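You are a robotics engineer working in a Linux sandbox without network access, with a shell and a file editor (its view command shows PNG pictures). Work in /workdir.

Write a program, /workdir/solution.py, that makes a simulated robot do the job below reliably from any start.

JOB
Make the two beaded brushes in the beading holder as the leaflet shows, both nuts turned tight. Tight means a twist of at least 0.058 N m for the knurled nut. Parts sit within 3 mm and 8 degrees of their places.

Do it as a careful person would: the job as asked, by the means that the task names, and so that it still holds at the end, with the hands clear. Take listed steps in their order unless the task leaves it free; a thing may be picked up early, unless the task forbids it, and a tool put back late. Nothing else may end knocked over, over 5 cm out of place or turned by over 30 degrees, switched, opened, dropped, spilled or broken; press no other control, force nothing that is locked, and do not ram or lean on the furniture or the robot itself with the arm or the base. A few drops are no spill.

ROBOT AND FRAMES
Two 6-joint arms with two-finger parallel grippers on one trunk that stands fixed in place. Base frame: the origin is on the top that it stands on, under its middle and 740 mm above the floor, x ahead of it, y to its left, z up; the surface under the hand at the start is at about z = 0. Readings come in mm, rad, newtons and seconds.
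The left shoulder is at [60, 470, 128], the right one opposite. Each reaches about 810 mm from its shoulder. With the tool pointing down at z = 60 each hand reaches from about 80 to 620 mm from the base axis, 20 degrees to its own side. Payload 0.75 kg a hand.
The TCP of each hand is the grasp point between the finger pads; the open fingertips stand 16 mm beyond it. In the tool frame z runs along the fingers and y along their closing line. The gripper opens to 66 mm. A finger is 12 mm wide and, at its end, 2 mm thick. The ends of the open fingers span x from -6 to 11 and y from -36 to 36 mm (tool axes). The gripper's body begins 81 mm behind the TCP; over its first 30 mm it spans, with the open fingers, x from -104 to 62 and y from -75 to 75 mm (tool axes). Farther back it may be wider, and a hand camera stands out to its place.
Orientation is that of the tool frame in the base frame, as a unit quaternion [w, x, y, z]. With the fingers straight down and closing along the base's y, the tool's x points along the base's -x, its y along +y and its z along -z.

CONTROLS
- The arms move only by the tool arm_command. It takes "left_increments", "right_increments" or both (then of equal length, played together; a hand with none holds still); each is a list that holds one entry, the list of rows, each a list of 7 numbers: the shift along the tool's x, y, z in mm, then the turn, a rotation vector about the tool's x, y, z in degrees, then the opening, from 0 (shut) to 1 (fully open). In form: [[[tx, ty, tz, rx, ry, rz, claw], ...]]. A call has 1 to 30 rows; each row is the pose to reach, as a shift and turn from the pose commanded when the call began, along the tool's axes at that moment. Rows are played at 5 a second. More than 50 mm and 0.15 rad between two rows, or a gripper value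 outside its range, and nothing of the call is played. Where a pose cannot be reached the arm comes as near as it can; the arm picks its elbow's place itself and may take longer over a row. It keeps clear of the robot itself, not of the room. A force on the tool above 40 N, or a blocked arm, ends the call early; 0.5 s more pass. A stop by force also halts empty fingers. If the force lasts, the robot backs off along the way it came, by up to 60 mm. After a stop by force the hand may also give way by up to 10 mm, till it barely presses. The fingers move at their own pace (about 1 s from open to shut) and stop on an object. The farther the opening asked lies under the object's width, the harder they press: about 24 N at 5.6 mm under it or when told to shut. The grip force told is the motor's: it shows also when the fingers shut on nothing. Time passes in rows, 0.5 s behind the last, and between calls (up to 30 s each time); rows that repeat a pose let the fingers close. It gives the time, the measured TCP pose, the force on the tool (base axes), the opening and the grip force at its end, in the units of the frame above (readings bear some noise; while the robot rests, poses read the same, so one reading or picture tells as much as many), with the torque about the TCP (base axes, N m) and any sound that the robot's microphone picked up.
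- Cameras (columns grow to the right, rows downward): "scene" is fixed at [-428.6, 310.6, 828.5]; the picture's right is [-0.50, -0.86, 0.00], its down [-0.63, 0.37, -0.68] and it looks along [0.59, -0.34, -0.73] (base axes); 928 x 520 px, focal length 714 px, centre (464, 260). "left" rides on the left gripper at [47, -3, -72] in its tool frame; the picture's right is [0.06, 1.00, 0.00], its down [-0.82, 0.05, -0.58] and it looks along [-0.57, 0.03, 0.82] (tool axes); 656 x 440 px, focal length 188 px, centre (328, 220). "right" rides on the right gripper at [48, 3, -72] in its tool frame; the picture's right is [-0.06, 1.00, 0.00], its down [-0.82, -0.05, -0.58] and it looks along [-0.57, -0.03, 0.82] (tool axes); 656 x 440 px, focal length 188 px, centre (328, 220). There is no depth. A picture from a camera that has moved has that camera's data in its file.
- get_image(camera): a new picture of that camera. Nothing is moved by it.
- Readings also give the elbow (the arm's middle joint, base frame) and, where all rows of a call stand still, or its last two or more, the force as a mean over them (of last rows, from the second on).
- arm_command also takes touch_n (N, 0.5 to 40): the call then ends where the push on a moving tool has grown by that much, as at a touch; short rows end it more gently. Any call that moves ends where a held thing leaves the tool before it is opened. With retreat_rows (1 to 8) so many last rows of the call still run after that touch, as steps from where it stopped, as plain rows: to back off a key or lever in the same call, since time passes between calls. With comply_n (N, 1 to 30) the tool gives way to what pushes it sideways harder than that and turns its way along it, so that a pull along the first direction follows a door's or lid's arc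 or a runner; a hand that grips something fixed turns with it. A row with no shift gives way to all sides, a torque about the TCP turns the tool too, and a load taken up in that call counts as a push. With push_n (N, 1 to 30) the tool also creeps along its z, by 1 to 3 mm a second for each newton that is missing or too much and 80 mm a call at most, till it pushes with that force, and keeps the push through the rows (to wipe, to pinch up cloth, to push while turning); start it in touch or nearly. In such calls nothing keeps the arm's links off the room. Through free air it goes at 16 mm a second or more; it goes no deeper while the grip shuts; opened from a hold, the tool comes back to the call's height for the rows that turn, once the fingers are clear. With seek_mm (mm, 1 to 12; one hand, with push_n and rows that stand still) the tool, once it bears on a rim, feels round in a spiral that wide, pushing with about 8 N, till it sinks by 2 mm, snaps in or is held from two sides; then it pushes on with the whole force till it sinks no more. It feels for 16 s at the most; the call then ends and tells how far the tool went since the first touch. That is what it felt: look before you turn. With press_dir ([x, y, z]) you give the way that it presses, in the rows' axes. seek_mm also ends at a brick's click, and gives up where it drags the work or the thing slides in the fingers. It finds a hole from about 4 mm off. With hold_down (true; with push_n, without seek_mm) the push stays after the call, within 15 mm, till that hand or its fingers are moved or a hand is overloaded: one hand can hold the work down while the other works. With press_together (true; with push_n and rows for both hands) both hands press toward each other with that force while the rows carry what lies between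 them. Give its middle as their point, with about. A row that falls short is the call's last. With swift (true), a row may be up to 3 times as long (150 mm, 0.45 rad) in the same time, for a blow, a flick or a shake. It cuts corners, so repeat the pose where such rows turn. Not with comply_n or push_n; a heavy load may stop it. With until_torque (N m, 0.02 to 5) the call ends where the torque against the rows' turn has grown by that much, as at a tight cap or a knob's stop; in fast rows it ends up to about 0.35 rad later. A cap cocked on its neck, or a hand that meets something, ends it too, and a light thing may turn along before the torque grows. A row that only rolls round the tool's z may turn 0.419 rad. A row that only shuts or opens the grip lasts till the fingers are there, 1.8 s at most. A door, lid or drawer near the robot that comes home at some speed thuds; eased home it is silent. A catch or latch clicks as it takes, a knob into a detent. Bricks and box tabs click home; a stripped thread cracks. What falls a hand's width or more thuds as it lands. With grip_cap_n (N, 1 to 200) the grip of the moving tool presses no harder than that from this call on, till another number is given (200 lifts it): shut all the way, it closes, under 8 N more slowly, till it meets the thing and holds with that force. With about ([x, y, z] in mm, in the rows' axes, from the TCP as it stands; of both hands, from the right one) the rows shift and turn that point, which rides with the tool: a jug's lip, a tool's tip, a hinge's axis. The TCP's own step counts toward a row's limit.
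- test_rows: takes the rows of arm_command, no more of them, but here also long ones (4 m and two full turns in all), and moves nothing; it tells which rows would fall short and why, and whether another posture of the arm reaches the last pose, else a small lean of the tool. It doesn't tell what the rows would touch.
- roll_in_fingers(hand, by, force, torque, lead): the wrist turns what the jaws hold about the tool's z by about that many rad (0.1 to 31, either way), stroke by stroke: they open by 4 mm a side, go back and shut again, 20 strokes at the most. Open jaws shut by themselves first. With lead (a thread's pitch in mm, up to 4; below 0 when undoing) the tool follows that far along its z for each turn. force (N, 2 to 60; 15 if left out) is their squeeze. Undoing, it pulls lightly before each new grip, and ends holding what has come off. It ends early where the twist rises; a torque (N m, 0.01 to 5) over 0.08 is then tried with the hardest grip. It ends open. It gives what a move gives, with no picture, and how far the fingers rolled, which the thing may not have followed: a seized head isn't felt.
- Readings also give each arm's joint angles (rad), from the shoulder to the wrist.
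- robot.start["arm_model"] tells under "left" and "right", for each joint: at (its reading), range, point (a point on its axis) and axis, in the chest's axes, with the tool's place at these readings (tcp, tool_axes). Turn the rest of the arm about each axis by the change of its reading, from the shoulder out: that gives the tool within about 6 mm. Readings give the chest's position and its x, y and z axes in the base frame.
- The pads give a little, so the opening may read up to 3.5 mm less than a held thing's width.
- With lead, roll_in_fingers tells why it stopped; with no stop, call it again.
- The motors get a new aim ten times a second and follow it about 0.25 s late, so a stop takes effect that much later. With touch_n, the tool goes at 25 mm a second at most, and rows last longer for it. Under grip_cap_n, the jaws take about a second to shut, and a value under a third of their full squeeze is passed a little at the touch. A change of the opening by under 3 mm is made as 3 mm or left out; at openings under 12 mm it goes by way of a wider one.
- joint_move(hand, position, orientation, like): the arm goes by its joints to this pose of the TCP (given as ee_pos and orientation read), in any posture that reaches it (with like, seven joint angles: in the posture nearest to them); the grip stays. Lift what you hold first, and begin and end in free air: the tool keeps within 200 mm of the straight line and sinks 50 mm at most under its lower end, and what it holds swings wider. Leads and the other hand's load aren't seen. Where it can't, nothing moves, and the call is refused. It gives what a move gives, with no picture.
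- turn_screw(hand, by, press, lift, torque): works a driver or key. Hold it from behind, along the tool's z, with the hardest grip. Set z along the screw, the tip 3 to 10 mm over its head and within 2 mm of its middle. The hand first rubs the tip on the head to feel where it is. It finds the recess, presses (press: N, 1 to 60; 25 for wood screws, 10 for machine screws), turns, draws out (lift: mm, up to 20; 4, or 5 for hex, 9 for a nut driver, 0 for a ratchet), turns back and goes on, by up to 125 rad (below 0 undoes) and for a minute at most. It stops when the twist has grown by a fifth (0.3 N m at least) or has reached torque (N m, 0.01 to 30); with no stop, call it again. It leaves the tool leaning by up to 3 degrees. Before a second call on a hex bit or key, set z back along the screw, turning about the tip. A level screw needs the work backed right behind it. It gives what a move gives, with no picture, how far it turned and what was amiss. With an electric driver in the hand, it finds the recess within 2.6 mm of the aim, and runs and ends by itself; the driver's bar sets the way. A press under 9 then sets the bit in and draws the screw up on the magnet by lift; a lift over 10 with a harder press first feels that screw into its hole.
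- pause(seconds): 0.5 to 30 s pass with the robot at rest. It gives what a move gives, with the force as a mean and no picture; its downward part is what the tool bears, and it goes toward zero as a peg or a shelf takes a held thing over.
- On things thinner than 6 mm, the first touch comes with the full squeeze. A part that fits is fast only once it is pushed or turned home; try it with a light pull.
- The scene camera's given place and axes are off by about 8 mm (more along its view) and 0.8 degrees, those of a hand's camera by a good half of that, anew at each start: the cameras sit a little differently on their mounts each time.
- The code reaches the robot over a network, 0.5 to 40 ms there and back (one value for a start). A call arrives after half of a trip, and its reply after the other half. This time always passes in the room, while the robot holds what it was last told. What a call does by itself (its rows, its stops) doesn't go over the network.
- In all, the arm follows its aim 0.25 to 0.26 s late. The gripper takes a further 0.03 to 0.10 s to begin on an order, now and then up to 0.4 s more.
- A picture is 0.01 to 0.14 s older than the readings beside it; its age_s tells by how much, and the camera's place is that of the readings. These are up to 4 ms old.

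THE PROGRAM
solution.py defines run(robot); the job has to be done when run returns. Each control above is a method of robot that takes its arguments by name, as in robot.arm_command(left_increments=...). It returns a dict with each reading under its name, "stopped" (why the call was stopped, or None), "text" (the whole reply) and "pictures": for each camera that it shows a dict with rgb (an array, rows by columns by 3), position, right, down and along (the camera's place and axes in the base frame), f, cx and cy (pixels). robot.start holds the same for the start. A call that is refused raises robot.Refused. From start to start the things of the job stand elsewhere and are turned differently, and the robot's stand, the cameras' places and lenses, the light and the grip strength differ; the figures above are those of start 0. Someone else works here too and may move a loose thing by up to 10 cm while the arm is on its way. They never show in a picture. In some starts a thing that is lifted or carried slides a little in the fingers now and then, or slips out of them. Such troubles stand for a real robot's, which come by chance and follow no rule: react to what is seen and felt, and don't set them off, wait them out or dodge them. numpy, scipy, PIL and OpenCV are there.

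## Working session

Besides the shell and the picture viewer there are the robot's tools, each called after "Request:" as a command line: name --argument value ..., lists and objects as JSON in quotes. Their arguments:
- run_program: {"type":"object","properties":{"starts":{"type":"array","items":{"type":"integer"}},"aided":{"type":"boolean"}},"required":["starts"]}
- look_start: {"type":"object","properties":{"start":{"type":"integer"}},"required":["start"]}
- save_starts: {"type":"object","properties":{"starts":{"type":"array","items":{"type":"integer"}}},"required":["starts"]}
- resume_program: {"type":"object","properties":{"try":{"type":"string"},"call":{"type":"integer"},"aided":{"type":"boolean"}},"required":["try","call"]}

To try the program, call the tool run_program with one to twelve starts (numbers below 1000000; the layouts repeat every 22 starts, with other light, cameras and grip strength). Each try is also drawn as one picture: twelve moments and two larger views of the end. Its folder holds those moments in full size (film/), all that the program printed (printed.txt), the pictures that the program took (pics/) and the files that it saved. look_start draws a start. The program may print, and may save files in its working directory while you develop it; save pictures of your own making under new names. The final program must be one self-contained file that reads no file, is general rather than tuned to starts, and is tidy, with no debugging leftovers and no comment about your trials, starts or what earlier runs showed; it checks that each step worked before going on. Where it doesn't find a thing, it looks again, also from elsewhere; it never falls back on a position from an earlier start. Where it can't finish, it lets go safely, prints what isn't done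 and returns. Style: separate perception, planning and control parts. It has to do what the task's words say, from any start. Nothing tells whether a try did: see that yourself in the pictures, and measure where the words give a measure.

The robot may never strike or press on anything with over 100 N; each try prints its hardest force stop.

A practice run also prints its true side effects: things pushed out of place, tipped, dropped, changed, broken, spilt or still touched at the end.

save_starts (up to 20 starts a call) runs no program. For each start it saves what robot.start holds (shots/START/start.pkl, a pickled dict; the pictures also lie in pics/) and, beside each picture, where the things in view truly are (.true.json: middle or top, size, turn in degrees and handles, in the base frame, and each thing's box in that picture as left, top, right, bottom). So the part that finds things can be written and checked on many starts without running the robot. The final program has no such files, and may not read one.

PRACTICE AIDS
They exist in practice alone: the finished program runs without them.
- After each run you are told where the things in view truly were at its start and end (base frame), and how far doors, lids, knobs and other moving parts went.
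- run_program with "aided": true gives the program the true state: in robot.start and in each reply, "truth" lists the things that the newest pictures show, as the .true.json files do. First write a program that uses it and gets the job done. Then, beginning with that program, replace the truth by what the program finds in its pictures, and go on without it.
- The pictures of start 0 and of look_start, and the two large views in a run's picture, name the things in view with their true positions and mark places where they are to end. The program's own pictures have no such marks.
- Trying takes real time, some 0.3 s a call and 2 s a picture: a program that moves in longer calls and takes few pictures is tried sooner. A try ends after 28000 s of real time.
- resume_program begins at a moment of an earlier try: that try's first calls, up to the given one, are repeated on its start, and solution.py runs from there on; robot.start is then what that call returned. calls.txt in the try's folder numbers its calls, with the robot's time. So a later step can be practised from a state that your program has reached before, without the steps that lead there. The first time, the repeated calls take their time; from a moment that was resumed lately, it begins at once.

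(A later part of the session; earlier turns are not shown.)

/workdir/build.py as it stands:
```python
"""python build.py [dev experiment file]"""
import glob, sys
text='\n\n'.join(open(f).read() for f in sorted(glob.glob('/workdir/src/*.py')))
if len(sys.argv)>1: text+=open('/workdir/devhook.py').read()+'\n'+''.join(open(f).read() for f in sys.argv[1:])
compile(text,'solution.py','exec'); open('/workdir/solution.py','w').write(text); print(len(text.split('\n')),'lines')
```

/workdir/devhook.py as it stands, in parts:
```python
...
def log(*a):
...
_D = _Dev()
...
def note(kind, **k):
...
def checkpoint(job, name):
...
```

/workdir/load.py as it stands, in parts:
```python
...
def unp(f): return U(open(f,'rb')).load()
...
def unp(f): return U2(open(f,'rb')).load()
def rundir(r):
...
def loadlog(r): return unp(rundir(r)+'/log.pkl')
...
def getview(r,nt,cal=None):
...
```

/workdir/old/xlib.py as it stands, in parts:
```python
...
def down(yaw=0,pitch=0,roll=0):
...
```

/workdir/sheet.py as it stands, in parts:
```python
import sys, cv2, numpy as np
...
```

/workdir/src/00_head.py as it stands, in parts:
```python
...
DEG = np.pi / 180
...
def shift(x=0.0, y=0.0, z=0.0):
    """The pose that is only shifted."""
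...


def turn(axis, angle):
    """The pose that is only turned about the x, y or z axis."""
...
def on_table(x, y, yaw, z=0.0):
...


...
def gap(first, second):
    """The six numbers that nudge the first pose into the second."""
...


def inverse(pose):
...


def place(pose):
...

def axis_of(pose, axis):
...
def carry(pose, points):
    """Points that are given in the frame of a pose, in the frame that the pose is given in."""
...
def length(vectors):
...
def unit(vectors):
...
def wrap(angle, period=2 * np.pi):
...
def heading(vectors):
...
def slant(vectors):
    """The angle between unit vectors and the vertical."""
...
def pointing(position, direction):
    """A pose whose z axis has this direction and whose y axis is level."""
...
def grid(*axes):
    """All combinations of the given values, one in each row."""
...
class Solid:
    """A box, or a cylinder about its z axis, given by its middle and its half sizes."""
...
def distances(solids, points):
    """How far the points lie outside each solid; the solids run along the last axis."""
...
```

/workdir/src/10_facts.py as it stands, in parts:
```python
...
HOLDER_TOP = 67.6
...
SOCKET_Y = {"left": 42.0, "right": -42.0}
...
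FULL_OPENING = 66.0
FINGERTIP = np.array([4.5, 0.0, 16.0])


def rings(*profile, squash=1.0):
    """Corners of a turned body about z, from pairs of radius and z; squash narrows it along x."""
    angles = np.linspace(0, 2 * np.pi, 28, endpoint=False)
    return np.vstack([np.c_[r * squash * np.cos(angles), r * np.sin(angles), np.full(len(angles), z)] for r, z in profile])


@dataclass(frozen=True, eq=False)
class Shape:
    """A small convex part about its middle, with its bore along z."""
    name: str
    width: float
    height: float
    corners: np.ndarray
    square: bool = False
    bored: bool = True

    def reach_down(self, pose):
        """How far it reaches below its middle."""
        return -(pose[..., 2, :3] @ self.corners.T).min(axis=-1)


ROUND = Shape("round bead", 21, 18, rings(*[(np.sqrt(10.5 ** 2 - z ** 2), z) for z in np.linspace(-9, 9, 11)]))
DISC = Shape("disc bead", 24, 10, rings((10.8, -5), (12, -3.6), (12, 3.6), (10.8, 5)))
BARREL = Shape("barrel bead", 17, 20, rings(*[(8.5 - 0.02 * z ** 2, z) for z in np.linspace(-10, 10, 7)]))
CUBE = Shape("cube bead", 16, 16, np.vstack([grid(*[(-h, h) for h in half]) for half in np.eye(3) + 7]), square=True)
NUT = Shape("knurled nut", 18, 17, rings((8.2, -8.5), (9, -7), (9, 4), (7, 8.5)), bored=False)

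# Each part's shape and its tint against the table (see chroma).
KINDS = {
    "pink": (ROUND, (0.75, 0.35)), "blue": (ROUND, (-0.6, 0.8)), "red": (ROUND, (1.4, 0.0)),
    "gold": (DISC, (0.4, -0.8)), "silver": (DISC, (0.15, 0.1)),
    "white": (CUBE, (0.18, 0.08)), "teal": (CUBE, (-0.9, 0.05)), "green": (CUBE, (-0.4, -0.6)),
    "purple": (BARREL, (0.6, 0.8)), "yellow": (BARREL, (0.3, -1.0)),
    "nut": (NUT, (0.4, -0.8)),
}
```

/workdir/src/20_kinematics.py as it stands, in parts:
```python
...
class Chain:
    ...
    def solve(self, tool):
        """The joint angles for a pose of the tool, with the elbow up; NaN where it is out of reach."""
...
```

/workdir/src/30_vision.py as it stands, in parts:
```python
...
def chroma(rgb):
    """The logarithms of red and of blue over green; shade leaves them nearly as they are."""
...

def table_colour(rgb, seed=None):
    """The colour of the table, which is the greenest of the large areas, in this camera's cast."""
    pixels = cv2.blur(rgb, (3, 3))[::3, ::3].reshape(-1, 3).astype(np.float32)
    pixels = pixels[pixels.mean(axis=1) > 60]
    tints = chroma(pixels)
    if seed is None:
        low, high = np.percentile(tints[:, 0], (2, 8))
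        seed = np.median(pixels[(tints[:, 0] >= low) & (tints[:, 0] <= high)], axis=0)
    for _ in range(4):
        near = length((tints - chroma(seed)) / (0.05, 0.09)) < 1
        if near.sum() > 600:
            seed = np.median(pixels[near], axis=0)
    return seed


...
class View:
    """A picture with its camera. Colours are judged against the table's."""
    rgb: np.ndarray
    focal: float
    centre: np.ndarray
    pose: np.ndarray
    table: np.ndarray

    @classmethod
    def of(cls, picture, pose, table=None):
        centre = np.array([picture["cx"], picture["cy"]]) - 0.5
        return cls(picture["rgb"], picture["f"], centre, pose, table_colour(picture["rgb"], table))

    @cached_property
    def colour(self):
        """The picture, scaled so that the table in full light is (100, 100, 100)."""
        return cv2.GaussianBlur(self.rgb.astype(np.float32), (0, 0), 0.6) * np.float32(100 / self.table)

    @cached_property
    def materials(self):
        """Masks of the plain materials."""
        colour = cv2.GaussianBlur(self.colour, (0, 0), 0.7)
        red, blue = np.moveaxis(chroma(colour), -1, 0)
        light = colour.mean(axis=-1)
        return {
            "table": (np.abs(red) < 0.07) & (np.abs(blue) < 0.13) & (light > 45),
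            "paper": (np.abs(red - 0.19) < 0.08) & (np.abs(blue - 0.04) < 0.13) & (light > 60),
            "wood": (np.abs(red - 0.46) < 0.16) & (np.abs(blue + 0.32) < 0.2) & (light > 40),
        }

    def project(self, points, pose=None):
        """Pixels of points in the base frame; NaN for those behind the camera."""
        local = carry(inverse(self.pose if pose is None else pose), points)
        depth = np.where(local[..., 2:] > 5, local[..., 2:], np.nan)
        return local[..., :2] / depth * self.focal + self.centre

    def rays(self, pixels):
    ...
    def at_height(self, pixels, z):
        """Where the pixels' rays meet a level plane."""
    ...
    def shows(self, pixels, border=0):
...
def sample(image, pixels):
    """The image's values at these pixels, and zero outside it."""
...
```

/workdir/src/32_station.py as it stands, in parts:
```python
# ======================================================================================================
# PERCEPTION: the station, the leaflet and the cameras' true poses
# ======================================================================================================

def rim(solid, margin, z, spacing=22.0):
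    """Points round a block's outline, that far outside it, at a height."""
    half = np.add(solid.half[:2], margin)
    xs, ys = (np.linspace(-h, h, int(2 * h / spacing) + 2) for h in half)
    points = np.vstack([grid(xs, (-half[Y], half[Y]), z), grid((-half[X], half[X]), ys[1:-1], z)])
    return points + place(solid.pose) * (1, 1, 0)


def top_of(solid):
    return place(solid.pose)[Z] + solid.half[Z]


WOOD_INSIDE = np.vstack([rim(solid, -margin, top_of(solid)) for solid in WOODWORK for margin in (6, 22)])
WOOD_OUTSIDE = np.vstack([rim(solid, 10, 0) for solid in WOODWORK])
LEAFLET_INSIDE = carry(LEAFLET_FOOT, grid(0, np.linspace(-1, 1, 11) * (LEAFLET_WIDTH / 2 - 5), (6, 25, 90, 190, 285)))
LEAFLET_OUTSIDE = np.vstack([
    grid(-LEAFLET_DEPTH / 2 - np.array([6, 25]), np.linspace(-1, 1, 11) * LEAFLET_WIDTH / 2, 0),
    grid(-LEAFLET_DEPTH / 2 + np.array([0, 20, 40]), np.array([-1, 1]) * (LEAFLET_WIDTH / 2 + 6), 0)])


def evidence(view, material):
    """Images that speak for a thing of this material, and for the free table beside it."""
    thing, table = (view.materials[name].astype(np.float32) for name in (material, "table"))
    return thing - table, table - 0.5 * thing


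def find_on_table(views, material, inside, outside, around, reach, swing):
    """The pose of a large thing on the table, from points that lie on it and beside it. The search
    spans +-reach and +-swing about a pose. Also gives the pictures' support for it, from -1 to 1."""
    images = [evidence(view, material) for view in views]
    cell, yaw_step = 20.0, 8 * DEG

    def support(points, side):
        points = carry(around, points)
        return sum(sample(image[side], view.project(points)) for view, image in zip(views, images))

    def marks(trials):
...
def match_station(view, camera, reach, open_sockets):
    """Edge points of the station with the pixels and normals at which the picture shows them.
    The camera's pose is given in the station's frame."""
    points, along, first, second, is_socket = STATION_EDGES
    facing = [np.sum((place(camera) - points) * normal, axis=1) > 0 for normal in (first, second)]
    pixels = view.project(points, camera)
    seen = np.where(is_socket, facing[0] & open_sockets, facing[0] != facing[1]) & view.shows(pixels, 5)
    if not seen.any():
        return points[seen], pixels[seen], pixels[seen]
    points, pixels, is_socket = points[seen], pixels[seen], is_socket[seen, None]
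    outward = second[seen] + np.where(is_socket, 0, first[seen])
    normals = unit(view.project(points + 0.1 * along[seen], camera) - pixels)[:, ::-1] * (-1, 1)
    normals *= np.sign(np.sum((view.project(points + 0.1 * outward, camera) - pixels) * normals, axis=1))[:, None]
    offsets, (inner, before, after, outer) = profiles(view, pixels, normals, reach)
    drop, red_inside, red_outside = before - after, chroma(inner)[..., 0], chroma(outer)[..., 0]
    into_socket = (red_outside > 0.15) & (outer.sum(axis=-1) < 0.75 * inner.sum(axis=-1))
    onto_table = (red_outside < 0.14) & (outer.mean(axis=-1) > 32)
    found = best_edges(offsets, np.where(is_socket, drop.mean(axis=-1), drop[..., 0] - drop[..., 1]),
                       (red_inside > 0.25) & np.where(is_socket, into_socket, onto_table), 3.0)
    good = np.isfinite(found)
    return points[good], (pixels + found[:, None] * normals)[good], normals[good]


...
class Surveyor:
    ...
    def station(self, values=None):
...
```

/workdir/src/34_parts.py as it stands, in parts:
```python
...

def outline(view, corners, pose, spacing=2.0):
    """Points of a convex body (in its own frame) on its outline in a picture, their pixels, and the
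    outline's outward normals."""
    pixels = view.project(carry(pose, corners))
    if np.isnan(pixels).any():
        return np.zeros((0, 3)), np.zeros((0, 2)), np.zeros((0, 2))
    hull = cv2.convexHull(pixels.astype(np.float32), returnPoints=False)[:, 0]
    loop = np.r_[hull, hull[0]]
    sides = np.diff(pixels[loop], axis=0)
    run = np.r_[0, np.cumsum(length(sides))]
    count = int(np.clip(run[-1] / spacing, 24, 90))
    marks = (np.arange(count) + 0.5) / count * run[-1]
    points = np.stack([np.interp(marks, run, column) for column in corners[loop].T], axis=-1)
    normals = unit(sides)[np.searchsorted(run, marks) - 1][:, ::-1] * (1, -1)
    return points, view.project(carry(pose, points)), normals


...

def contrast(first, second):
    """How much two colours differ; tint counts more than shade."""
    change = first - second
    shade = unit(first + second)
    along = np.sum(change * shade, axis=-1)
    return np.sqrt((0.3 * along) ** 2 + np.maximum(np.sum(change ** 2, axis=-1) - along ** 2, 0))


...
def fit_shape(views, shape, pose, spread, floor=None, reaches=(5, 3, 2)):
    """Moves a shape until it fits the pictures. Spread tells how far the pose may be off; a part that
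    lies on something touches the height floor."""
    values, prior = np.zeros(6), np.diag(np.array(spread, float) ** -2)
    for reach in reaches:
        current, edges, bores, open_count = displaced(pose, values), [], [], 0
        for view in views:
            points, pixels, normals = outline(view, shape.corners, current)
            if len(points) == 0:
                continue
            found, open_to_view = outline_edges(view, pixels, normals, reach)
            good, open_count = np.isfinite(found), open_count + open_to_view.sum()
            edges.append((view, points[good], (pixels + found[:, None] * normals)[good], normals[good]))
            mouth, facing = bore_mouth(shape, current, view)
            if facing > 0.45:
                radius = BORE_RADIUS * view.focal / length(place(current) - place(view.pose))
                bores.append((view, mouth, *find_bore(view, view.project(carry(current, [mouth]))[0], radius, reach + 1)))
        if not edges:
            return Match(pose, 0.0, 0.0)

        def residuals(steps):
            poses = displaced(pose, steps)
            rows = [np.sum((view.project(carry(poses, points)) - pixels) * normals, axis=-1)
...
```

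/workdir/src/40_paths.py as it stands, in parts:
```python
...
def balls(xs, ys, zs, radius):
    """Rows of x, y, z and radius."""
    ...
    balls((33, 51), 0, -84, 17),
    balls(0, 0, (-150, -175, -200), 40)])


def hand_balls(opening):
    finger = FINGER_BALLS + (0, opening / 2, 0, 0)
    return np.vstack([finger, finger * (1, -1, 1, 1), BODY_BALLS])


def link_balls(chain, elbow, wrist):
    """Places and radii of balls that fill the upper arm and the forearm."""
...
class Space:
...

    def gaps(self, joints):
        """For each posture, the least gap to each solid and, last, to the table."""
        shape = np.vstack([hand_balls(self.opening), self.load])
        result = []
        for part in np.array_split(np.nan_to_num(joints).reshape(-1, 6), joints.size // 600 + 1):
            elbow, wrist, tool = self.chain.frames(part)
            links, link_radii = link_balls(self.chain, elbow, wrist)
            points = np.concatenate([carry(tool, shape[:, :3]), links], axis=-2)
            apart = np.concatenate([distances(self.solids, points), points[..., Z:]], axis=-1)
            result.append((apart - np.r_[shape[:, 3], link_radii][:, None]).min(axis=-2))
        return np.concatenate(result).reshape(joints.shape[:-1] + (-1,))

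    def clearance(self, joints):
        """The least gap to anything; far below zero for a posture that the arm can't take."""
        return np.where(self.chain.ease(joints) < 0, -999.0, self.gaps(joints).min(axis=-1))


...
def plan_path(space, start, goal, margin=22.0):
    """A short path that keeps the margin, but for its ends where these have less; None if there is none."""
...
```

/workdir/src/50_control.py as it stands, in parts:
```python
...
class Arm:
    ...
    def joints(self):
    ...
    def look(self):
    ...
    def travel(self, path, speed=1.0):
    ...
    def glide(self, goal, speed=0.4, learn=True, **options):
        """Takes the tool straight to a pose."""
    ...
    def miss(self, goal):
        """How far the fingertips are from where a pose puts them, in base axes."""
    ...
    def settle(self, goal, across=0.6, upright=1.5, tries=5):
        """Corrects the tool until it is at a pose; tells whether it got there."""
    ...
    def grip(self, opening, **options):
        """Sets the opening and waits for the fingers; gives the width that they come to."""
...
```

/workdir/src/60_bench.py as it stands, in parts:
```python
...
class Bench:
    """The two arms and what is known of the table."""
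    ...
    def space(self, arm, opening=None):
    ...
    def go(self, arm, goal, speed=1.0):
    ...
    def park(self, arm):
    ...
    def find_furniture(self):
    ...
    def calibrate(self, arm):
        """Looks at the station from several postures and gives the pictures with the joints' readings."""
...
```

```bash
cd /workdir && cat > t8.py <<'EOF'
from load import *
from collections import defaultdict
kind=lambda n:'nut' if 'nut' in n else n.split()[0]
D=defaultdict(list)
for r in sys.argv[1:]:
    calls,notes=loadlog(r); b,_=unp(rundir(r)+'/ck_cal.pkl'); th={(t['name'],tuple(t['centre'])):t for c in calls for t in c[2].get('truth') or []}
    S0=on_table(*{'14':(135,-50,np.pi),'21':(115,-50,0)}.get(r,(165,-50,0))); C=b.station@inverse(S0)
    for a in [n for n in notes if n['kind']=='view'][3:]:
        v=getview(r,a); ch=chroma(v.colour); li=v.colour.mean(-1)
        P=[(kind(t['name']),carry(C,[t['centre']])[0],5) for t in th.values() if 'bead' in t['name'] or 'nut' in t['name']]
        P+=[(k,carry(b.station,[p])[0],rr) for k,p,rr in (('bristle pink',(-42,-197,26),6),('bristle brown',(-42,-273,26),6),('fer silver',(-14,-197,26),6),('fer gold',(-14,-273,26),6),('holder',(0,0,67),20),('board',(0,350,8),20),('rest',(20,-235,5),14))]
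        for k,c,rr in P:
            u=v.project([c])[0]; d=place(v.pose)-c
            if v.shows(u,20) and slant(unit(d))<45*DEG and length(d)<300 and (u[1]<170 or abs(u[0]-328)<50):
                px=u+grid(*[np.linspace(-1,1,7)]*2)*rr*187/length(d)*.8; c_=sample(v.colour,px); D[k].append(np.c_[chroma(c_),c_.mean(1)])
for k,A in D.items():
    A=np.array(A); M=np.median(A,1); A=A.reshape(-1,3); pc=lambda x:np.percentile(x,(5,50,95))
    print(f'{k:14s}',len(M),'hue',pc(wrap(heading(A)-np.median(heading(M)))/DEG+np.median(heading(M))/DEG).round(),'sat',pc(length(A[:,:2])),'light',pc(A[:,2]).round(),'| med hue',pc(heading(M)/DEG).round(),'sat',pc(length(M[:,:2])))
EOF
python t8.py 3 14 21 7
```

```text
pink           30 hue [-69.  21.  24.] sat [0.02 0.6  0.72] light [ 36.  84. 108.] | med hue [-59.  21.  23.] sat [0.02 0.61 0.64]
gold           19 hue [-73. -62. -41.] sat [0.23 0.66 1.01] light [ 20.  77. 158.] | med hue [-72. -62. -45.] sat [0.25 0.62 0.77]
green          19 hue [-131. -127.  -55.] sat [0.34 0.56 0.91] light [19. 65. 87.] | med hue [-130. -127.  -93.] sat [0.34 0.55 0.65]
holder         27 hue [-41. -35. -23.] sat [0.31 0.41 0.49] light [ 67.  98. 122.] | med hue [-41. -36. -24.] sat [0.32 0.4  0.46]
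yellow         24 hue [-77. -73. -60.] sat [0.15 0.95 1.29] light [ 33.  71. 110.] | med hue [-75. -73. -66.] sat [0.43 0.93 1.05]
teal           20 hue [161. 174. 220.] sat [0.05 0.6  0.87] light [ 15.  69. 109.] | med hue [140. 174. 176.] sat [0.32 0.59 0.81]
nut            41 hue [-72. -61. -25.] sat [0.1  0.62 0.78] light [ 52.  78. 161.] | med hue [-69. -62. -50.] sat [0.21 0.61 0.73]
red            13 hue [-15.   0.   7.] sat [0.64 1.03 1.28] light [20. 60. 83.] | med hue [-4.  0.  3.] sat [0.88 1.03 1.15]
board          6 hue [-35. -27.  40.] sat [0.17 0.36 0.44] light [ 53.  89. 108.] | med hue [-33. -27. -21.] sat [0.32 0.35 0.42]
bristle pink   34 hue [17. 20. 22.] sat [0.34 0.46 0.48] light [ 99. 109. 123.] | med hue [19. 20. 22.] sat [0.38 0.46 0.48]
bristle brown  24 hue [-20. -10.  -3.] sat [0.27 0.37 0.41] light [40. 47. 95.] | med hue [-14. -11.  -7.] sat [0.34 0.38 0.4 ]
fer silver     38 hue [ 6. 32. 60.] sat [0.14 0.16 0.24] light [ 71. 104. 171.] | med hue [ 8. 31. 59.] sat [0.14 0.16 0.24]
fer gold       29 hue [-63. -60. -11.] sat [0.27 0.68 0.76] light [ 52.  70. 148.] | med hue [-62. -60. -16.] sat [0.37 0.68 0.73]
rest           30 hue [-40. -36. -28.] sat [0.36 0.45 0.5 ] light [58. 74. 91.] | med hue [-39. -36. -29.] sat [0.36 0.45 0.48]
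white          13 hue [ 5. 24. 32.] sat [0.13 0.16 0.18] light [ 64. 128. 158.] | med hue [16. 25. 30.] sat [0.14 0.16 0.17]
silver         9 hue [-33.  28.  61.] sat [0.06 0.15 0.29] light [ 31.  80. 167.] | med hue [ 7. 26. 52.] sat [0.07 0.14 0.18]
blue           21 hue [105. 112. 119.] sat [0.48 0.64 0.83] light [19. 59. 82.] | med hue [110. 112. 114.] sat [0.57 0.64 0.69]
purple         10 hue [56. 58. 64.] sat [0.07 0.67 0.9 ] light [26. 73. 99.] | med hue [56. 58. 61.] sat [0.41 0.64 0.79]
```

```bash
cd /workdir && python - <<'EOF'
s=open('src/10_facts.py').read()
a=s.index('def rings')
s=s[:a]+'''def rings(*profile, squash=1.0):
    """Corners of a turned body about z, from pairs of radius and z; squash narrows it along x."""
    angles = np.linspace(0, 2 * np.pi, 28, endpoint=False)
    return np.vstack([np.c_[r * squash * np.cos(angles), r * np.sin(angles), np.full(len(angles), z)] for r, z in profile])


@dataclass(frozen=True, eq=False)
class Shape:
    """A thing made of convex pieces, with its bore or rod along z. Width is what the fingers span."""
    name: str
    width: float
    height: float
    pieces: tuple
    bored: bool = True

    @cached_property
    def corners(self):
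        return np.vstack(self.pieces)

    def reach_down(self, pose):
        """How far it reaches below its frame's origin."""
        return -(pose[..., 2, :3] @ self.corners.T).min(axis=-1)


ROUND = Shape("round bead", 21, 18, (rings(*[(np.sqrt(10.4 ** 2 - z ** 2), z) for z in np.linspace(-9, 9, 11)]),))
DISC = Shape("disc bead", 24, 10, (rings((10.6, -5), (11.8, -3.4), (11.8, 3.4), (10.6, 5)),))
BARREL = Shape("barrel bead", 17, 20, (rings(*[(8.5 - 0.022 * z ** 2, z) for z in np.linspace(-10, 10, 7)]),))
CUBE = Shape("cube bead", 16, 16, (np.vstack([grid(*[(-h, h) for h in half]) for half in np.eye(3) + 6.9]),))
NUT = Shape("knurled nut", 17, 17, (rings((7.2, -8.5), (8.5, -5), (8.5, 4), (6.5, 8.5)),), bored=False)

# A brush's frame lies in the underside of its collar, with the rod along z and the head wide along y.
COLLAR_HEIGHT, ROD_TIP, HEAD_LENGTH = 3.0, 75.0, 60.0
BRISTLES = rings((13, -27), (13, -42), (11.5, -51), (8, -57), (3, -HEAD_LENGTH), squash=0.58)
FERRULE = rings((13, -27), (13, 0), squash=0.6)
COLLAR = rings((13.5, 0), (13.5, COLLAR_HEIGHT))
ROD = rings((2, COLLAR_HEIGHT), (2, ROD_TIP))
BRUSH = Shape("brush", 4, ROD_TIP + HEAD_LENGTH, (BRISTLES, FERRULE, COLLAR, ROD), bored=False)

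# Tints as ranges of hue (degrees) and of strength, measured from the table's colour; see chroma().
TINTS = {
    "wood": ((-47, -19), (0.24, 0.57)), "pale": ((-8, 75), (0.09, 0.27)), "golden": ((-88, -49), (0.33, 2)),
    "pink": ((11, 34), (0.33, 0.9)), "purple": ((45, 75), (0.35, 2)), "blue": ((95, 130), (0.35, 2)),
    "teal": ((155, 195), (0.3, 2)), "green": ((-145, -110), (0.3, 2)), "red": ((-12, 9), (0.7, 2)),
    "brown": ((-19, 2), (0.27, 0.5)),
}


@dataclass(frozen=True, eq=False)
class Kind:
    name: str
    shape: Shape
    tint: str


KINDS = {kind.name: kind for kind in (
    Kind("pink round bead", ROUND, "pink"), Kind("blue round bead", ROUND, "blue"), Kind("red round bead", ROUND, "red"),
    Kind("gold disc bead", DISC, "golden"), Kind("silver disc bead", DISC, "pale"),
    Kind("white cube bead", CUBE, "pale"), Kind("teal cube bead", CUBE, "teal"), Kind("green cube bead", CUBE, "green"),
    Kind("purple barrel bead", BARREL, "purple"), Kind("yellow barrel bead", BARREL, "golden"),
    Kind("knurled nut", NUT, "golden"),
    Kind("pink blush brush", BRUSH, "pink"), Kind("brown contour brush", BRUSH, "brown"))}

# The leaflet's steps: what goes into or onto each socket, from the bottom up.
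RECIPE = {
    "left": ("pink blush brush", "pink round bead", "gold disc bead", "white cube bead", "purple barrel bead", "knurled nut"),
    "right": ("brown contour brush", "teal cube bead", "yellow barrel bead", "silver disc bead", "blue round bead", "knurled nut"),
}
'''
s=s.replace("FINGERTIP = np.array([4.5, 0.0, 16.0])","FINGERTIP = np.array([4.0, 0.0, 16.0])")
open('src/10_facts.py','w').write(s)

s=open('src/30_vision.py').read()
s=s.replace('''def table_colour(''','''def has_tint(colours, name):
    """Whether colours that are scaled to the table's have one of the TINTS, or are the table's own."""
    tint, light = chroma(colours), colours.mean(axis=-1)
    if name == "table":
        return (length((tint - (0.01, -0.02)) / (0.08, 0.13)) < 1) & (light > 30) & (light < 145)
    (low, high), (least, most) = TINTS[name]
    strength = length(tint)
    return (((heading(tint) / DEG - low) % 360 < high - low) & (strength > least) & (strength < most)
            & (light > (48 if name == "pale" else 24)))


def table_colour(''')
a=s.index('    @cached_property\n    def materials'); b=s.index('    def project')
s=s[:a]+'''    @cached_property
    def smooth(self):
        return cv2.GaussianBlur(self.colour, (0, 0), 0.7)

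    def mask(self, tint):
        if tint not in self.masks:
            self.masks[tint] = has_tint(self.smooth, tint)
        return self.masks[tint]

    def seen_from(self, frame):
        """The same picture with its camera's pose given in another frame."""
        view = copy(self)
        view.pose = inverse(frame) @ self.pose
        return view

'''+s[b:]
s=s.replace("    table: np.ndarray\n","    table: np.ndarray\n    masks: dict = field(default_factory=dict)\n")
open('src/30_vision.py','w').write(s)

s=open('src/32_station.py').read()
s=s.replace("view.materials[name]","view.mask(name)").replace('"paper"','"pale"').replace("red_inside > 0.25","red_inside > 0.2").replace("red_outside < 0.14","red_outside < 0.13")
open('src/32_station.py','w').write(s)

s=open('src/34_parts.py').read()
a=s.index('def outline('); b=s.index('def contrast')
s=s[:a]+'''def outline(view, shape, pose, spacing=2.0):
    """Points of a shape (in its own frame) on the outlines of its pieces in a picture, their pixels,
    and the outlines' outward normals. Nearer pieces hide farther ones."""
    eye = place(inverse(pose) @ view.pose)
    rows, covers = [(np.zeros((0, 3)), np.zeros((0, 2)), np.zeros((0, 2)))], []
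    for corners in sorted(shape.pieces, key=lambda piece: np.abs(piece[:, Z].mean() - eye[Z]) - np.ptp(piece[:, Z]) / 2):
        pixels = view.project(carry(pose, corners))
        if np.isnan(pixels).any():
            continue
        hull = cv2.convexHull(pixels.astype(np.float32), returnPoints=False)[:, 0]
        loop = np.r_[hull, hull[0]]
        sides = np.diff(pixels[loop], axis=0)
        side_normals = unit(sides)[:, ::-1] * (1, -1)
        run = np.r_[0, np.cumsum(length(sides))]
        count = int(np.clip(run[-1] / spacing, 24, 70))
        marks = (np.arange(count) + 0.5) / count * run[-1]
        points = np.stack([np.interp(marks, run, column) for column in corners[loop].T], axis=-1)
        at, free = view.project(carry(pose, points)), np.ones(count, bool)
        for cover_normals, cover_limits in covers:
            free &= (at @ cover_normals.T - cover_limits).max(axis=1) > 1
        covers.append((side_normals, np.sum(side_normals * pixels[hull], axis=1)))
        rows.append((points[free], at[free], side_normals[np.searchsorted(run, marks) - 1][free]))
    return [np.vstack(column) for column in zip(*rows)]


def is_backdrop(colours):
    return has_tint(colours, "table") | has_tint(colours, "wood")


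'''+s[b:]
s=s.replace("outline(view, shape.corners, current)","outline(view, shape, current)")
s=s.replace("            if facing > 0.45:","            if facing > 0.45 and shape is not BRUSH:")
s+='''

# ======================================================================================================
# PERCEPTION: finding and telling apart loose things
# ======================================================================================================

@dataclass(eq=False)
class Thing:
    """A loose thing: what it seems to be, where, and the distance from which that was seen."""
    kind: Kind
    pose: np.ndarray
    distance: float

    @property
    def is_upright(self):
        return abs(self.pose[Z, Z]) > np.cos(10 * DEG)


def blobs(view, tint, floor):
    """Places of patches of a tint that have the size of a part. Floor gives the height under a place."""
    mask = cv2.morphologyEx(view.mask(tint).astype(np.uint8), cv2.MORPH_OPEN, np.ones((3, 3), np.uint8))
    count, _, boxes, middles = cv2.connectedComponentsWithStats(mask)
    places = []
    for box, middle in zip(boxes[1:], middles[1:]):
        ray = view.rays(middle)
        if ray[Z] > -0.35 or not view.shows(middle, 8):
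            continue
        spot = view.at_height(middle, floor(view.at_height(middle, 12.0)) + 9)
        scale = length(spot - place(view.pose)) / view.focal * (ray @ axis_of(view.pose, Z))
        area = box[cv2.CC_STAT_AREA] * scale ** 2 * (ray @ axis_of(view.pose, Z))
        if 45 < area < 1100 and max(box[2:4]) * scale < 60:
            places.append(spot)
    return places


def resting_poses(shape, spot, floor, upright):
    """Ways in which a shape may stand upright, or else lie, at a place."""
    if upright:
        turns = turn(Z, np.arange(0, 90, 22.5) * DEG if shape is CUBE else np.zeros(1))
    else:
        turns = turn(Z, np.arange(0, 360 if shape is NUT else 180, 22.5) * DEG) @ turn(Y, np.pi / 2)
    return shift(spot[X], spot[Y], floor + shape.reach_down(turns)) @ turns


def tint_support(views, kind, pose):
    """How far the colour inside a golden part speaks for its kind: the yellow bead is plain and vivid."""
    if kind.tint != "golden":
        return 0.0
    inside = carry(pose, kind.shape.corners * 0.7)
    tints = chroma(np.vstack([sample(view.colour, view.project(inside)) for view in views]))
    yellowness = (-np.median(tints[:, 1] + tints[:, 0]) - 0.45) / 0.1
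    return 0.1 * np.clip(yellowness, -1, 1) * (1 if kind.shape is BARREL else -1)


def identify(views, tint, spot, floor, upright_only=False):
    """The kind and the match that explain best what lies at a place."""
    results = []
    for upright in (True,) if upright_only else (True, False):
        for kind in KINDS.values():
            if kind.tint == tint and kind.shape is not BRUSH:
                for pose in resting_poses(kind.shape, spot, floor, upright):
                    match = fit_shape(views, kind.shape, pose, (5, 5, 1, 0.005, 0.005, 0.3), floor, (6, 3, 2))
                    results.append((match.score + tint_support(views, kind, match.pose) + 0.05 * upright, kind, match))
        _, kind, match = max(results, key=lambda result: result[0])
        if match.outline > 0.5 and match.bore > 0.5 and kind.shape is not NUT:
            break
    return kind, match


def find_brush(views, kind, guess):
    """Fits a brush that lies near a guess."""
    return fit_shape(views, BRUSH, guess, (4, 4, 2, 0.04, 0.04, 0.08), None, (7, 5, 3, 2))


def find_held(view, shape, guess):
    """Fits a held thing; the view and the guess are given in the tool frame."""
    spread = (3, 0.4, 3, 0.01, 0.1, 0.01) if shape is not BRUSH else (3, 1, 3, 0.02, 0.1, 0.02)
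    return fit_shape([view], shape, guess, spread, None, (7, 4, 3, 2))
'''
open('src/34_parts.py','w').write(s)
EOF
cat > src/42_grasps.py <<'EOF'
# ======================================================================================================
# PLANNING: grasps
# ======================================================================================================

HOVER = 42.0
FINGER_ROOM = 14.0
ROD_GRIP_HEIGHTS = (20.0, 27.0)


def solids_of(kind, pose):
    """A loose thing as an obstacle."""
    shape = kind.shape
    if shape is BRUSH:
        return [Solid(kind.name, pose @ shift(z=-HEAD_LENGTH / 2), (8, 13.5, HEAD_LENGTH / 2)),
                Solid(kind.name, pose @ shift(z=COLLAR_HEIGHT / 2), (13.5, 13.5, COLLAR_HEIGHT / 2), True),
                Solid("rod", pose @ shift(z=ROD_TIP / 2), (2, 2, ROD_TIP / 2), True)]
    return [Solid(kind.name, pose, (shape.width / 2, shape.width / 2, shape.height / 2), shape is not CUBE)]


def load_balls(shape, held):
    """A held thing as balls in the tool frame."""
    if shape is BRUSH:
        own = np.vstack([balls(0, (-5, 5), np.arange(-52, 0, 11), 8), balls(0, 0, np.arange(10, ROD_TIP, 9), 3)])
    else:
        own = balls(0, 0, 0, min(shape.width, shape.height) / 2)
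    return np.c_[carry(held, own[:, :3]), own[:, 3]]


def spins(shape, step=15):
    """Turns about its own axis that leave a shape as it is."""
    return turn(Z, np.arange(0, 360, {CUBE: 90, BRUSH: 180}.get(shape, step)) * DEG)


def equivalents(shape, pose):
    """All frames that describe a thing as it lies."""
    if shape not in (CUBE, BRUSH) and abs(pose[Z, Z]) < 0.99:
        pose = pointing(place(pose), axis_of(pose, Z))
    frames = pose @ spins(shape)
    return np.concatenate([frames, frames @ turn(Y, np.pi)]) if shape.bored else frames


def holds(shape):
    """Ways to hold a thing, as its pose in the tool frame, each with a cost."""
    if shape is BRUSH:
        return [(shift(FINGERTIP[X], 0, 9) @ turn(Y, tilt * DEG - np.pi) @ shift(z=-height), abs(abs(tilt) - 48) / 4 + height / 7)
                for tilt in (-62, -55, -48, -41, -34, 34, 41, 48, 55, 62) for height in ROD_GRIP_HEIGHTS]
    result = []
    for tilt in np.array((0, 12, -12, 22, -22, 32, -32, 41, -41, 49, -49)) * DEG:
        past_middle = min(6.0, (shape.height / 2 - 1.8 - 5 * abs(np.sin(tilt))) / np.cos(tilt))
        along = 0.0 if shape is NUT else FINGERTIP[X]
        result.append((shift(along, 0, FINGERTIP[Z] - max(past_middle, 1.5)) @ turn(Y, tilt - np.pi), abs(tilt) / DEG / 2.5))
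    return result


@dataclass
class Transfer:
    """A way to move a thing: how it is held, and the tool's poses on taking it and on setting it down."""
    held: np.ndarray
    take: np.ndarray
    put: np.ndarray
    cost: float


def crowding(space, tools, lifts):
    """A cost for each pose of the tool that is reached straight from above, through the given heights
    over it: infinite where something is in the way, and small where there is room all round."""
    postures = space.chain.solve(shift(z=np.array(lifts)[:, None]) @ tools)
    ease = space.chain.ease(postures).min(axis=0)
    possible = (ease > 0) & (axis_of(tools, Z)[:, Z] < -0.42) & (np.abs(axis_of(tools, Y)[:, Z]) < 0.2)
    possible &= np.ptp(np.nan_to_num(postures), axis=0).max(axis=-1) < 1.2
    costs = np.full(len(tools), np.inf)
    if possible.any():
        body, tips = (gaps.min(axis=0) for gaps in space.split_gaps(postures[:, possible]))
        costs[possible] = np.where((body > 3) & (tips > 0), 0, np.inf) + np.maximum(22 - body, 0) ** 2 / 12
    return costs + 25 * np.maximum(0.3 - ease, 0)


def plan_transfers(taking, putting, shape, pose, goals, descent, ways=None):
    """Transfers of a thing to any of the goals, cheapest first. Taking and putting are the arm's spaces
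    then; descent is how far above the goal the straight way down begins."""
    frames, transfers = equivalents(shape, pose), []
    for held, cost in holds(shape) if ways is None else ways:
        takes, puts = frames @ inverse(held), goals @ inverse(held)
        take_costs = crowding(taking, takes, (0, 14, HOVER))
        if np.isinf(take_costs.min()):
            continue
        put_costs = crowding(putting, puts, np.linspace(0, descent, 4))
        take_joints, put_joints = (np.nan_to_num(taking.chain.solve(tools)) for tools in (takes, puts))
        total = cost + take_costs[:, None] + put_costs + np.abs(take_joints[:, None, 5] - put_joints[:, 5]) * 0.6
        for i, j in enumerate(np.argmin(total, axis=1)):
            if np.isfinite(total[i, j]):
                transfers.append(Transfer(held, takes[i], puts[j], total[i, j]))
    return sorted(transfers, key=lambda transfer: transfer.cost)
EOF
python - <<'EOF'
s=open('/workdir/src/40_paths.py').read()
a=s.index('    def gaps(self'); b=s.index('    def clearance')
s=s[:a]+'''    def ball_gaps(self, joints):
        """For each posture, the gaps of all balls to all solids and, last, to the table; in portions."""
        shape = np.vstack([hand_balls(self.opening), self.load])
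        for part in np.array_split(np.nan_to_num(joints).reshape(-1, 6), joints.size // 600 + 1):
            elbow, wrist, tool = self.chain.frames(part)
            links, link_radii = link_balls(self.chain, elbow, wrist)
            points = np.concatenate([carry(tool, shape[:, :3]), links], axis=-2)
            apart = np.concatenate([distances(self.solids, points), points[..., Z:]], axis=-1)
            yield apart - np.r_[shape[:, 3], link_radii][:, None]

    def gaps(self, joints):
        """For each posture, the least gap to each solid and to the table."""
        return np.concatenate([gaps.min(axis=-2) for gaps in self.ball_gaps(joints)]).reshape(joints.shape[:-1] + (-1,))

    def split_gaps(self, joints):
        """The least gap, without and with those of the fingers' ends to whatever a thing may rest on."""
        supports = np.array([solid.name in SUPPORTS for solid in self.solids] + [True])
        ends = np.nonzero(hand_balls(self.opening)[:, Z] > -20)[0]
        rows = []
        for gaps in self.ball_gaps(joints):
            least = gaps.min(axis=(1, 2))
            gaps[:, ends[:, None], supports] = np.inf
            gaps[:, ends] *= 2.5
            rows.append((gaps.min(axis=(1, 2)), least))
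        return [np.concatenate(column).reshape(joints.shape[:-1]) for column in zip(*rows)]

'''+s[b:]
s=s.replace('''def hand_balls(opening):''','''SUPPORTS = ("board", "rest", "stack")


def hand_balls(opening):''').replace("    balls(0, 0, (-150, -175, -200), 40)])\n\n\nSUPP","    balls(0, 0, (-150, -175, -200), 40)])\nSUPP")
open('/workdir/src/40_paths.py','w').write(s)
EOF
cat > e4.py <<'EOF'
def show(T): return f'{place(T).round(1)} yaw {heading(-axis_of(T,0))/DEG:.0f} slant {180-slant(axis_of(T,2))/DEG:.0f}'
def tr(name):
    return {k:_D.truth[name][k] for k in ('centre','yaw','tilt')}
def dev_main(robot):
    b=Bench(robot); b.find_furniture()
    L,R=b.arms['left'],b.arms['right']
    b.park(R); b.calibrate(L); b.park(L); b.calibrate(R)
    checkpoint(b,'cal')
    brushes(b)
def brushes(b):
    L,R=b.arms['left'],b.arms['right']; extra=[]
    poses={'left':b.station@shift(-.5,-197,26)@turn(Y,np.pi/2),'right':b.station@shift(-.5,-273,26)@turn(Y,np.pi/2)}
    base=b.furniture
    for side in ('right','left'):
        kind=KINDS[RECIPE[side][0]]; pose=poses[side]; goal=b.station@shift(0,SOCKET_Y[side],HOLDER_TOP)
        oth='left' if side=='right' else 'right'
        extra=solids_of(kind,poses[oth]); b.furniture=lambda:base()+extra
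        sp=b.space(R,20.); tk=replace(sp,solids=sp.solids+solids_of(kind,pose))
        P=plan_transfers(tk,replace(sp,solids=sp.solids+solids_of(kind,goal)),BRUSH,pose,goal@spins(BRUSH),HEAD_LENGTH+15)
        for t in P[:6]: log(round(t.cost,1),show(t.take),show(t.put))
        t=P[0]; R.opening=30.
        b.go(R,R.chain.solve(shift(z=HOVER)@t.take)); v=R.look(); m=find_brush([v],kind,pose); note('brush',match=m)
        log('fit',gap(pose,m.pose)*[1,1,1,57,57,57],m.outline)
        take=m.pose@inverse(pose)@t.take if 0 else shift(*(place(m.pose)-place(pose))*[1,1,0])@t.take
        R.opening=20.; R.glide(shift(z=8)@take); R.glide(take,.2); log('miss',R.miss(take),R.settle(take,1.,1.2),R.miss(take))
        held=inverse(R.tool)@shift(*(place(m.pose)-place(pose))*[1,1,0])@pose; held=held if axis_of(held,1)@axis_of(t.held,1)>0 else held@turn(Z,np.pi)
        R.look(); log('width',R.grip(0.),R.reply['right_gripper_force']); R.look()
        R.glide(shift(z=HOVER+10)@take,.3); v=R.look(); m=find_held(v.seen_from(R.tool),BRUSH,held); note('held',match=m)
        log('held',gap(held,m.pose)*[1,1,1,57,57,57],m.outline,R.width,tr(kind.name))
        put=t.put@t.held@inverse(held)
        path=plan_path(replace(b.space(R),load=load_balls(BRUSH,held)),R.joints,R.chain.solve(shift(z=HEAD_LENGTH+25)@put)); R.travel(path,.8)
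        R.glide(shift(z=HEAD_LENGTH+6)@put,.2); log('miss',R.miss(shift(z=HEAD_LENGTH+6)@put),R.settle(shift(z=HEAD_LENGTH+6)@put),R.miss(shift(z=HEAD_LENGTH+6)@put))
        v=R.look(); m=find_held(v.seen_from(R.tool),BRUSH,held); note('held',match=m); log('held',gap(held,m.pose)*[1,1,1,57,57,57],m.outline,R.width,tr(kind.name))
        for z in (40,20,8,-1):
            R.glide(shift(z=z)@put,.2,learn=False); R.look(); log(z,'miss',R.miss(shift(z=z)@put),R.reply['right_wrist_force'],tr(kind.name))
        R.grip(24.); R.look(); log(tr(kind.name)); R.glide(shift(z=85)@put); R.look(); log(tr(kind.name))
        poses[side]=goal
    del b.furniture
    checkpoint(b,'brushes')
EOF
python build.py e4.py
```

```text
1572 lines
```

Request:
run_program --starts '[4]' --aided true

```text
start 4: the program ran to its end; ended at 134 s after 102 calls; force stops 0; side effects: none; picture: runs/012_start4/film.png
truly, at the start (base frame, mm): pink blush brush middle [172.0, -247.0, 26.0], turned -90.0 degrees; pink round bead middle [283.0, 10.0, 9.0], turned -121.0 degrees; gold disc bead middle [91.0, 50.0, 5.0], turned 17.0 degrees; white cube bead middle [52.0, 95.0, 8.0], turned 8.0 degrees; purple barrel bead middle [183.0, 460.0, 10.0], turned -50.0 degrees; brown contour brush middle [172.0, -323.0, 26.0], turned -90.0 degrees; teal cube bead middle [77.0, 339.0, 8.0], turned 15.0 degrees; yellow barrel bead middle [357.0, 323.0, 10.0], turned -167.0 degrees; silver disc bead middle [89.0, -165.0, 5.0], turned -179.0 degrees; blue round bead middle [283.0, 228.0, 9.0], turned 132.0 degrees; knurled nut middle [38.0, -128.0, 9.0], turned -166.0 degrees; knurled nut middle [297.0, -231.0, 9.0], turned 19.0 degrees; notebook middle [625.0, -620.0, 7.0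], turned -95.0 degrees; red round bead middle [136.0, 225.0, 17.0], turned -90.0 degrees; green cube bead middle [194.0, 171.0, 16.0], turned -90.0 degrees; leaflet middle [447.0, 58.0, 133.0], turned -80.0 degrees
truly, at the end (base frame, mm): pink blush brush middle [165.0, -7.0, 76.0], turned 90.0 degrees; pink round bead middle [283.0, 10.0, 9.0], turned -121.0 degrees; gold disc bead middle [91.0, 50.0, 5.0], turned 17.0 degrees; white cube bead middle [52.0, 95.0, 8.0], turned 8.0 degrees; purple barrel bead middle [183.0, 460.0, 10.0], turned -50.0 degrees; brown contour brush middle [165.0, -91.0, 76.0], turned -86.0 degrees; teal cube bead middle [77.0, 339.0, 8.0], turned 15.0 degrees; yellow barrel bead middle [357.0, 323.0, 10.0], turned -167.0 degrees; silver disc bead middle [89.0, -165.0, 5.0], turned -179.0 degrees; blue round bead middle [283.0, 228.0, 9.0], turned 132.0 degrees; knurled nut middle [38.0, -128.0, 9.0], turned -166.0 degrees; knurled nut middle [297.0, -231.0, 9.0], turned 19.0 degrees; green cube bead middle [194.0, 171.0, 16.0], turned -90.0 degrees; red round bead middle [136.0, 225.0, 17.0], turned -90.0 degrees; leaflet middle [447.0, 58.0, 133.0], turned -80.0 degrees
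calls 102 clock 134 real 116
```

```bash
cd /workdir && cut -c1-220 $(ls -d runs/*_start4 | tail -1)/log.txt
```

```text
[45 69s] CHECKPOINT cal call 45
[45 69s] 10.2 [ 194.  -323.7   32.1] yaw -0 slant 28 [161.  -92.7  95.4] yaw -0 slant 62
[45 69s] 10.6 [ 201.  -323.7   32.1] yaw -0 slant 28 [161.  -92.7 102.4] yaw -0 slant 62
[45 69s] 11.0 [ 194.  -323.7   35.8] yaw 180 slant 28 [157.2 -92.7  95.3] yaw 180 slant 62
[45 69s] 11.8 [ 194.7 -323.7   31.1] yaw -0 slant 35 [161.9 -92.7  96. ] yaw -0 slant 55
[45 69s] 11.8 [ 188.2 -323.7   35.7] yaw 180 slant 35 [157.4 -92.7  89.5] yaw 180 slant 55
[45 69s] 12.6 [ 187.  -323.7   35.8] yaw 180 slant 28 [157.2 -92.7  88.3] yaw 180 slant 62
[47 72s] fit [-0.36 -0.56 -0.19  0.12 -0.83  2.49] 0.6075538050050003
[49 75s] miss [ 0.11 -0.07  0.46] True [ 0.11 -0.07  0.46]
[51 76s] width 2.3 32.9
[54 78s] held [-1.19  0.08  1.46  0.12  1.44  0.43] 0.4896310315913084 2.3 {'centre': [173.0, -323.0, 78.0], 'yaw': -90.0, 'tilt': 90}
[62 89s] miss [0.48 1.03 1.13] False [ 0.52  0.53 -0.14]
[63 89s] held [ 2.24 -0.04 -2.14  0.31 -1.6   0.19] 0.2543211344463775 2.7 {'centre': [165.0, -92.0, 142.0], 'yaw': -86.0, 'tilt': 2}
[65 91s] 40 miss [ 0.53 -0.56 -1.08] [-1.2, 1.2, 3.7] {'centre': [165.0, -91.0, 117.0], 'yaw': -86.0, 'tilt': 1}
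[67 93s] 20 miss [ 0.62 -0.61 -0.97] [-2.5, 1.7, 3.1] {'centre': [165.0, -91.0, 96.0], 'yaw': -86.0, 'tilt': 1}
[69 94s] 8 miss [ 0.18 -0.84 -0.54] [-0.2, 0.3, 3.2] {'centre': [165.0, -91.0, 84.0], 'yaw': -86.0, 'tilt': 1}
[71 95s] -1 miss [ 0.17 -0.67 -1.3 ] [-1.6, -0.7, 5.6] {'centre': [165.0, -91.0, 76.0], 'yaw': -86.0, 'tilt': 1}
[73 96s] {'centre': [165.0, -91.0, 76.0], 'yaw': -86.0, 'tilt': 0}
[75 99s] {'centre': [165.0, -91.0, 76.0], 'yaw': -86.0, 'tilt': 0}
[75 99s] 13.2 [ 188.2 -247.7   35.7] yaw 180 slant 35 [176.8  -8.7  89.5] yaw -0 slant 55
[75 99s] 14.4 [ 195.2 -247.7   35.7] yaw 180 slant 35 [176.8  -8.7  96.5] yaw -0 slant 55
[75 99s] 14.8 [ 189.4 -247.7   35.4] yaw 180 slant 42 [176.5  -8.7  90.6] yaw -0 slant 48
[75 99s] 14.9 [ 194.1 -247.7   35.8] yaw 180 slant 28 [176.9  -8.7  95.3] yaw -0 slant 62
[75 99s] 15.0 [ 194.1 -247.7   32.1] yaw -0 slant 28 [173.2  -8.7  95.4] yaw 180 slant 62
[75 99s] 15.4 [ 194.8 -247.7   31.1] yaw -0 slant 35 [172.2  -8.7  96. ] yaw 180 slant 55
[78 108s] fit [ 2.21 -0.25 -0.49 -0.08  3.26  1.96] 0.4479473065285774
[80 110s] miss [-0.6   0.07 -0.22] True [-0.6   0.07 -0.22]
[82 111s] width 2.3 32.9
[85 113s] held [-0.99  0.05 -0.67  0.2  -1.03  0.13] 0.41115386501864604 2.3 {'centre': [175.0, -248.0, 77.0], 'yaw': -90.0, 'tilt': 89}
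[89 124s] miss [-1.08  1.3   0.11] True [-0.01  0.51  0.17]
[90 124s] held [ 0.43  0.1   8.86  0.18  0.51 -0.04] 0.16715160771517407 2.3 {'centre': [165.0, -8.0, 142.0], 'yaw': 90.0, 'tilt': 0}
[92 126s] 40 miss [-0.71 -0.04  1.5 ] [0.6, 0.1, 1.9] {'centre': [166.0, -7.0, 115.0], 'yaw': 90.0, 'tilt': 1}
[94 128s] 20 miss [-0.46  0.15  0.82] [1.2, 1.8, 2.7] {'centre': [165.0, -8.0, 95.0], 'yaw': 90.0, 'tilt': 0}
[96 129s] 8 miss [-0.18 -0.15  1.22] [0.9, 1.8, 2.8] {'centre': [165.0, -7.0, 83.0], 'yaw': 90.0, 'tilt': 0}
[98 130s] -1 miss [-0.07 -0.25 -0.22] [3.0, 4.1, 5.4] {'centre': [165.0, -7.0, 76.0], 'yaw': 90.0, 'tilt': 0}
[100 132s] {'centre': [165.0, -7.0, 76.0], 'yaw': 90.0, 'tilt': 0}
[102 134s] {'centre': [165.0, -7.0, 76.0], 'yaw': 90.0, 'tilt': 0}
[102 134s] CHECKPOINT brushes call 102
```

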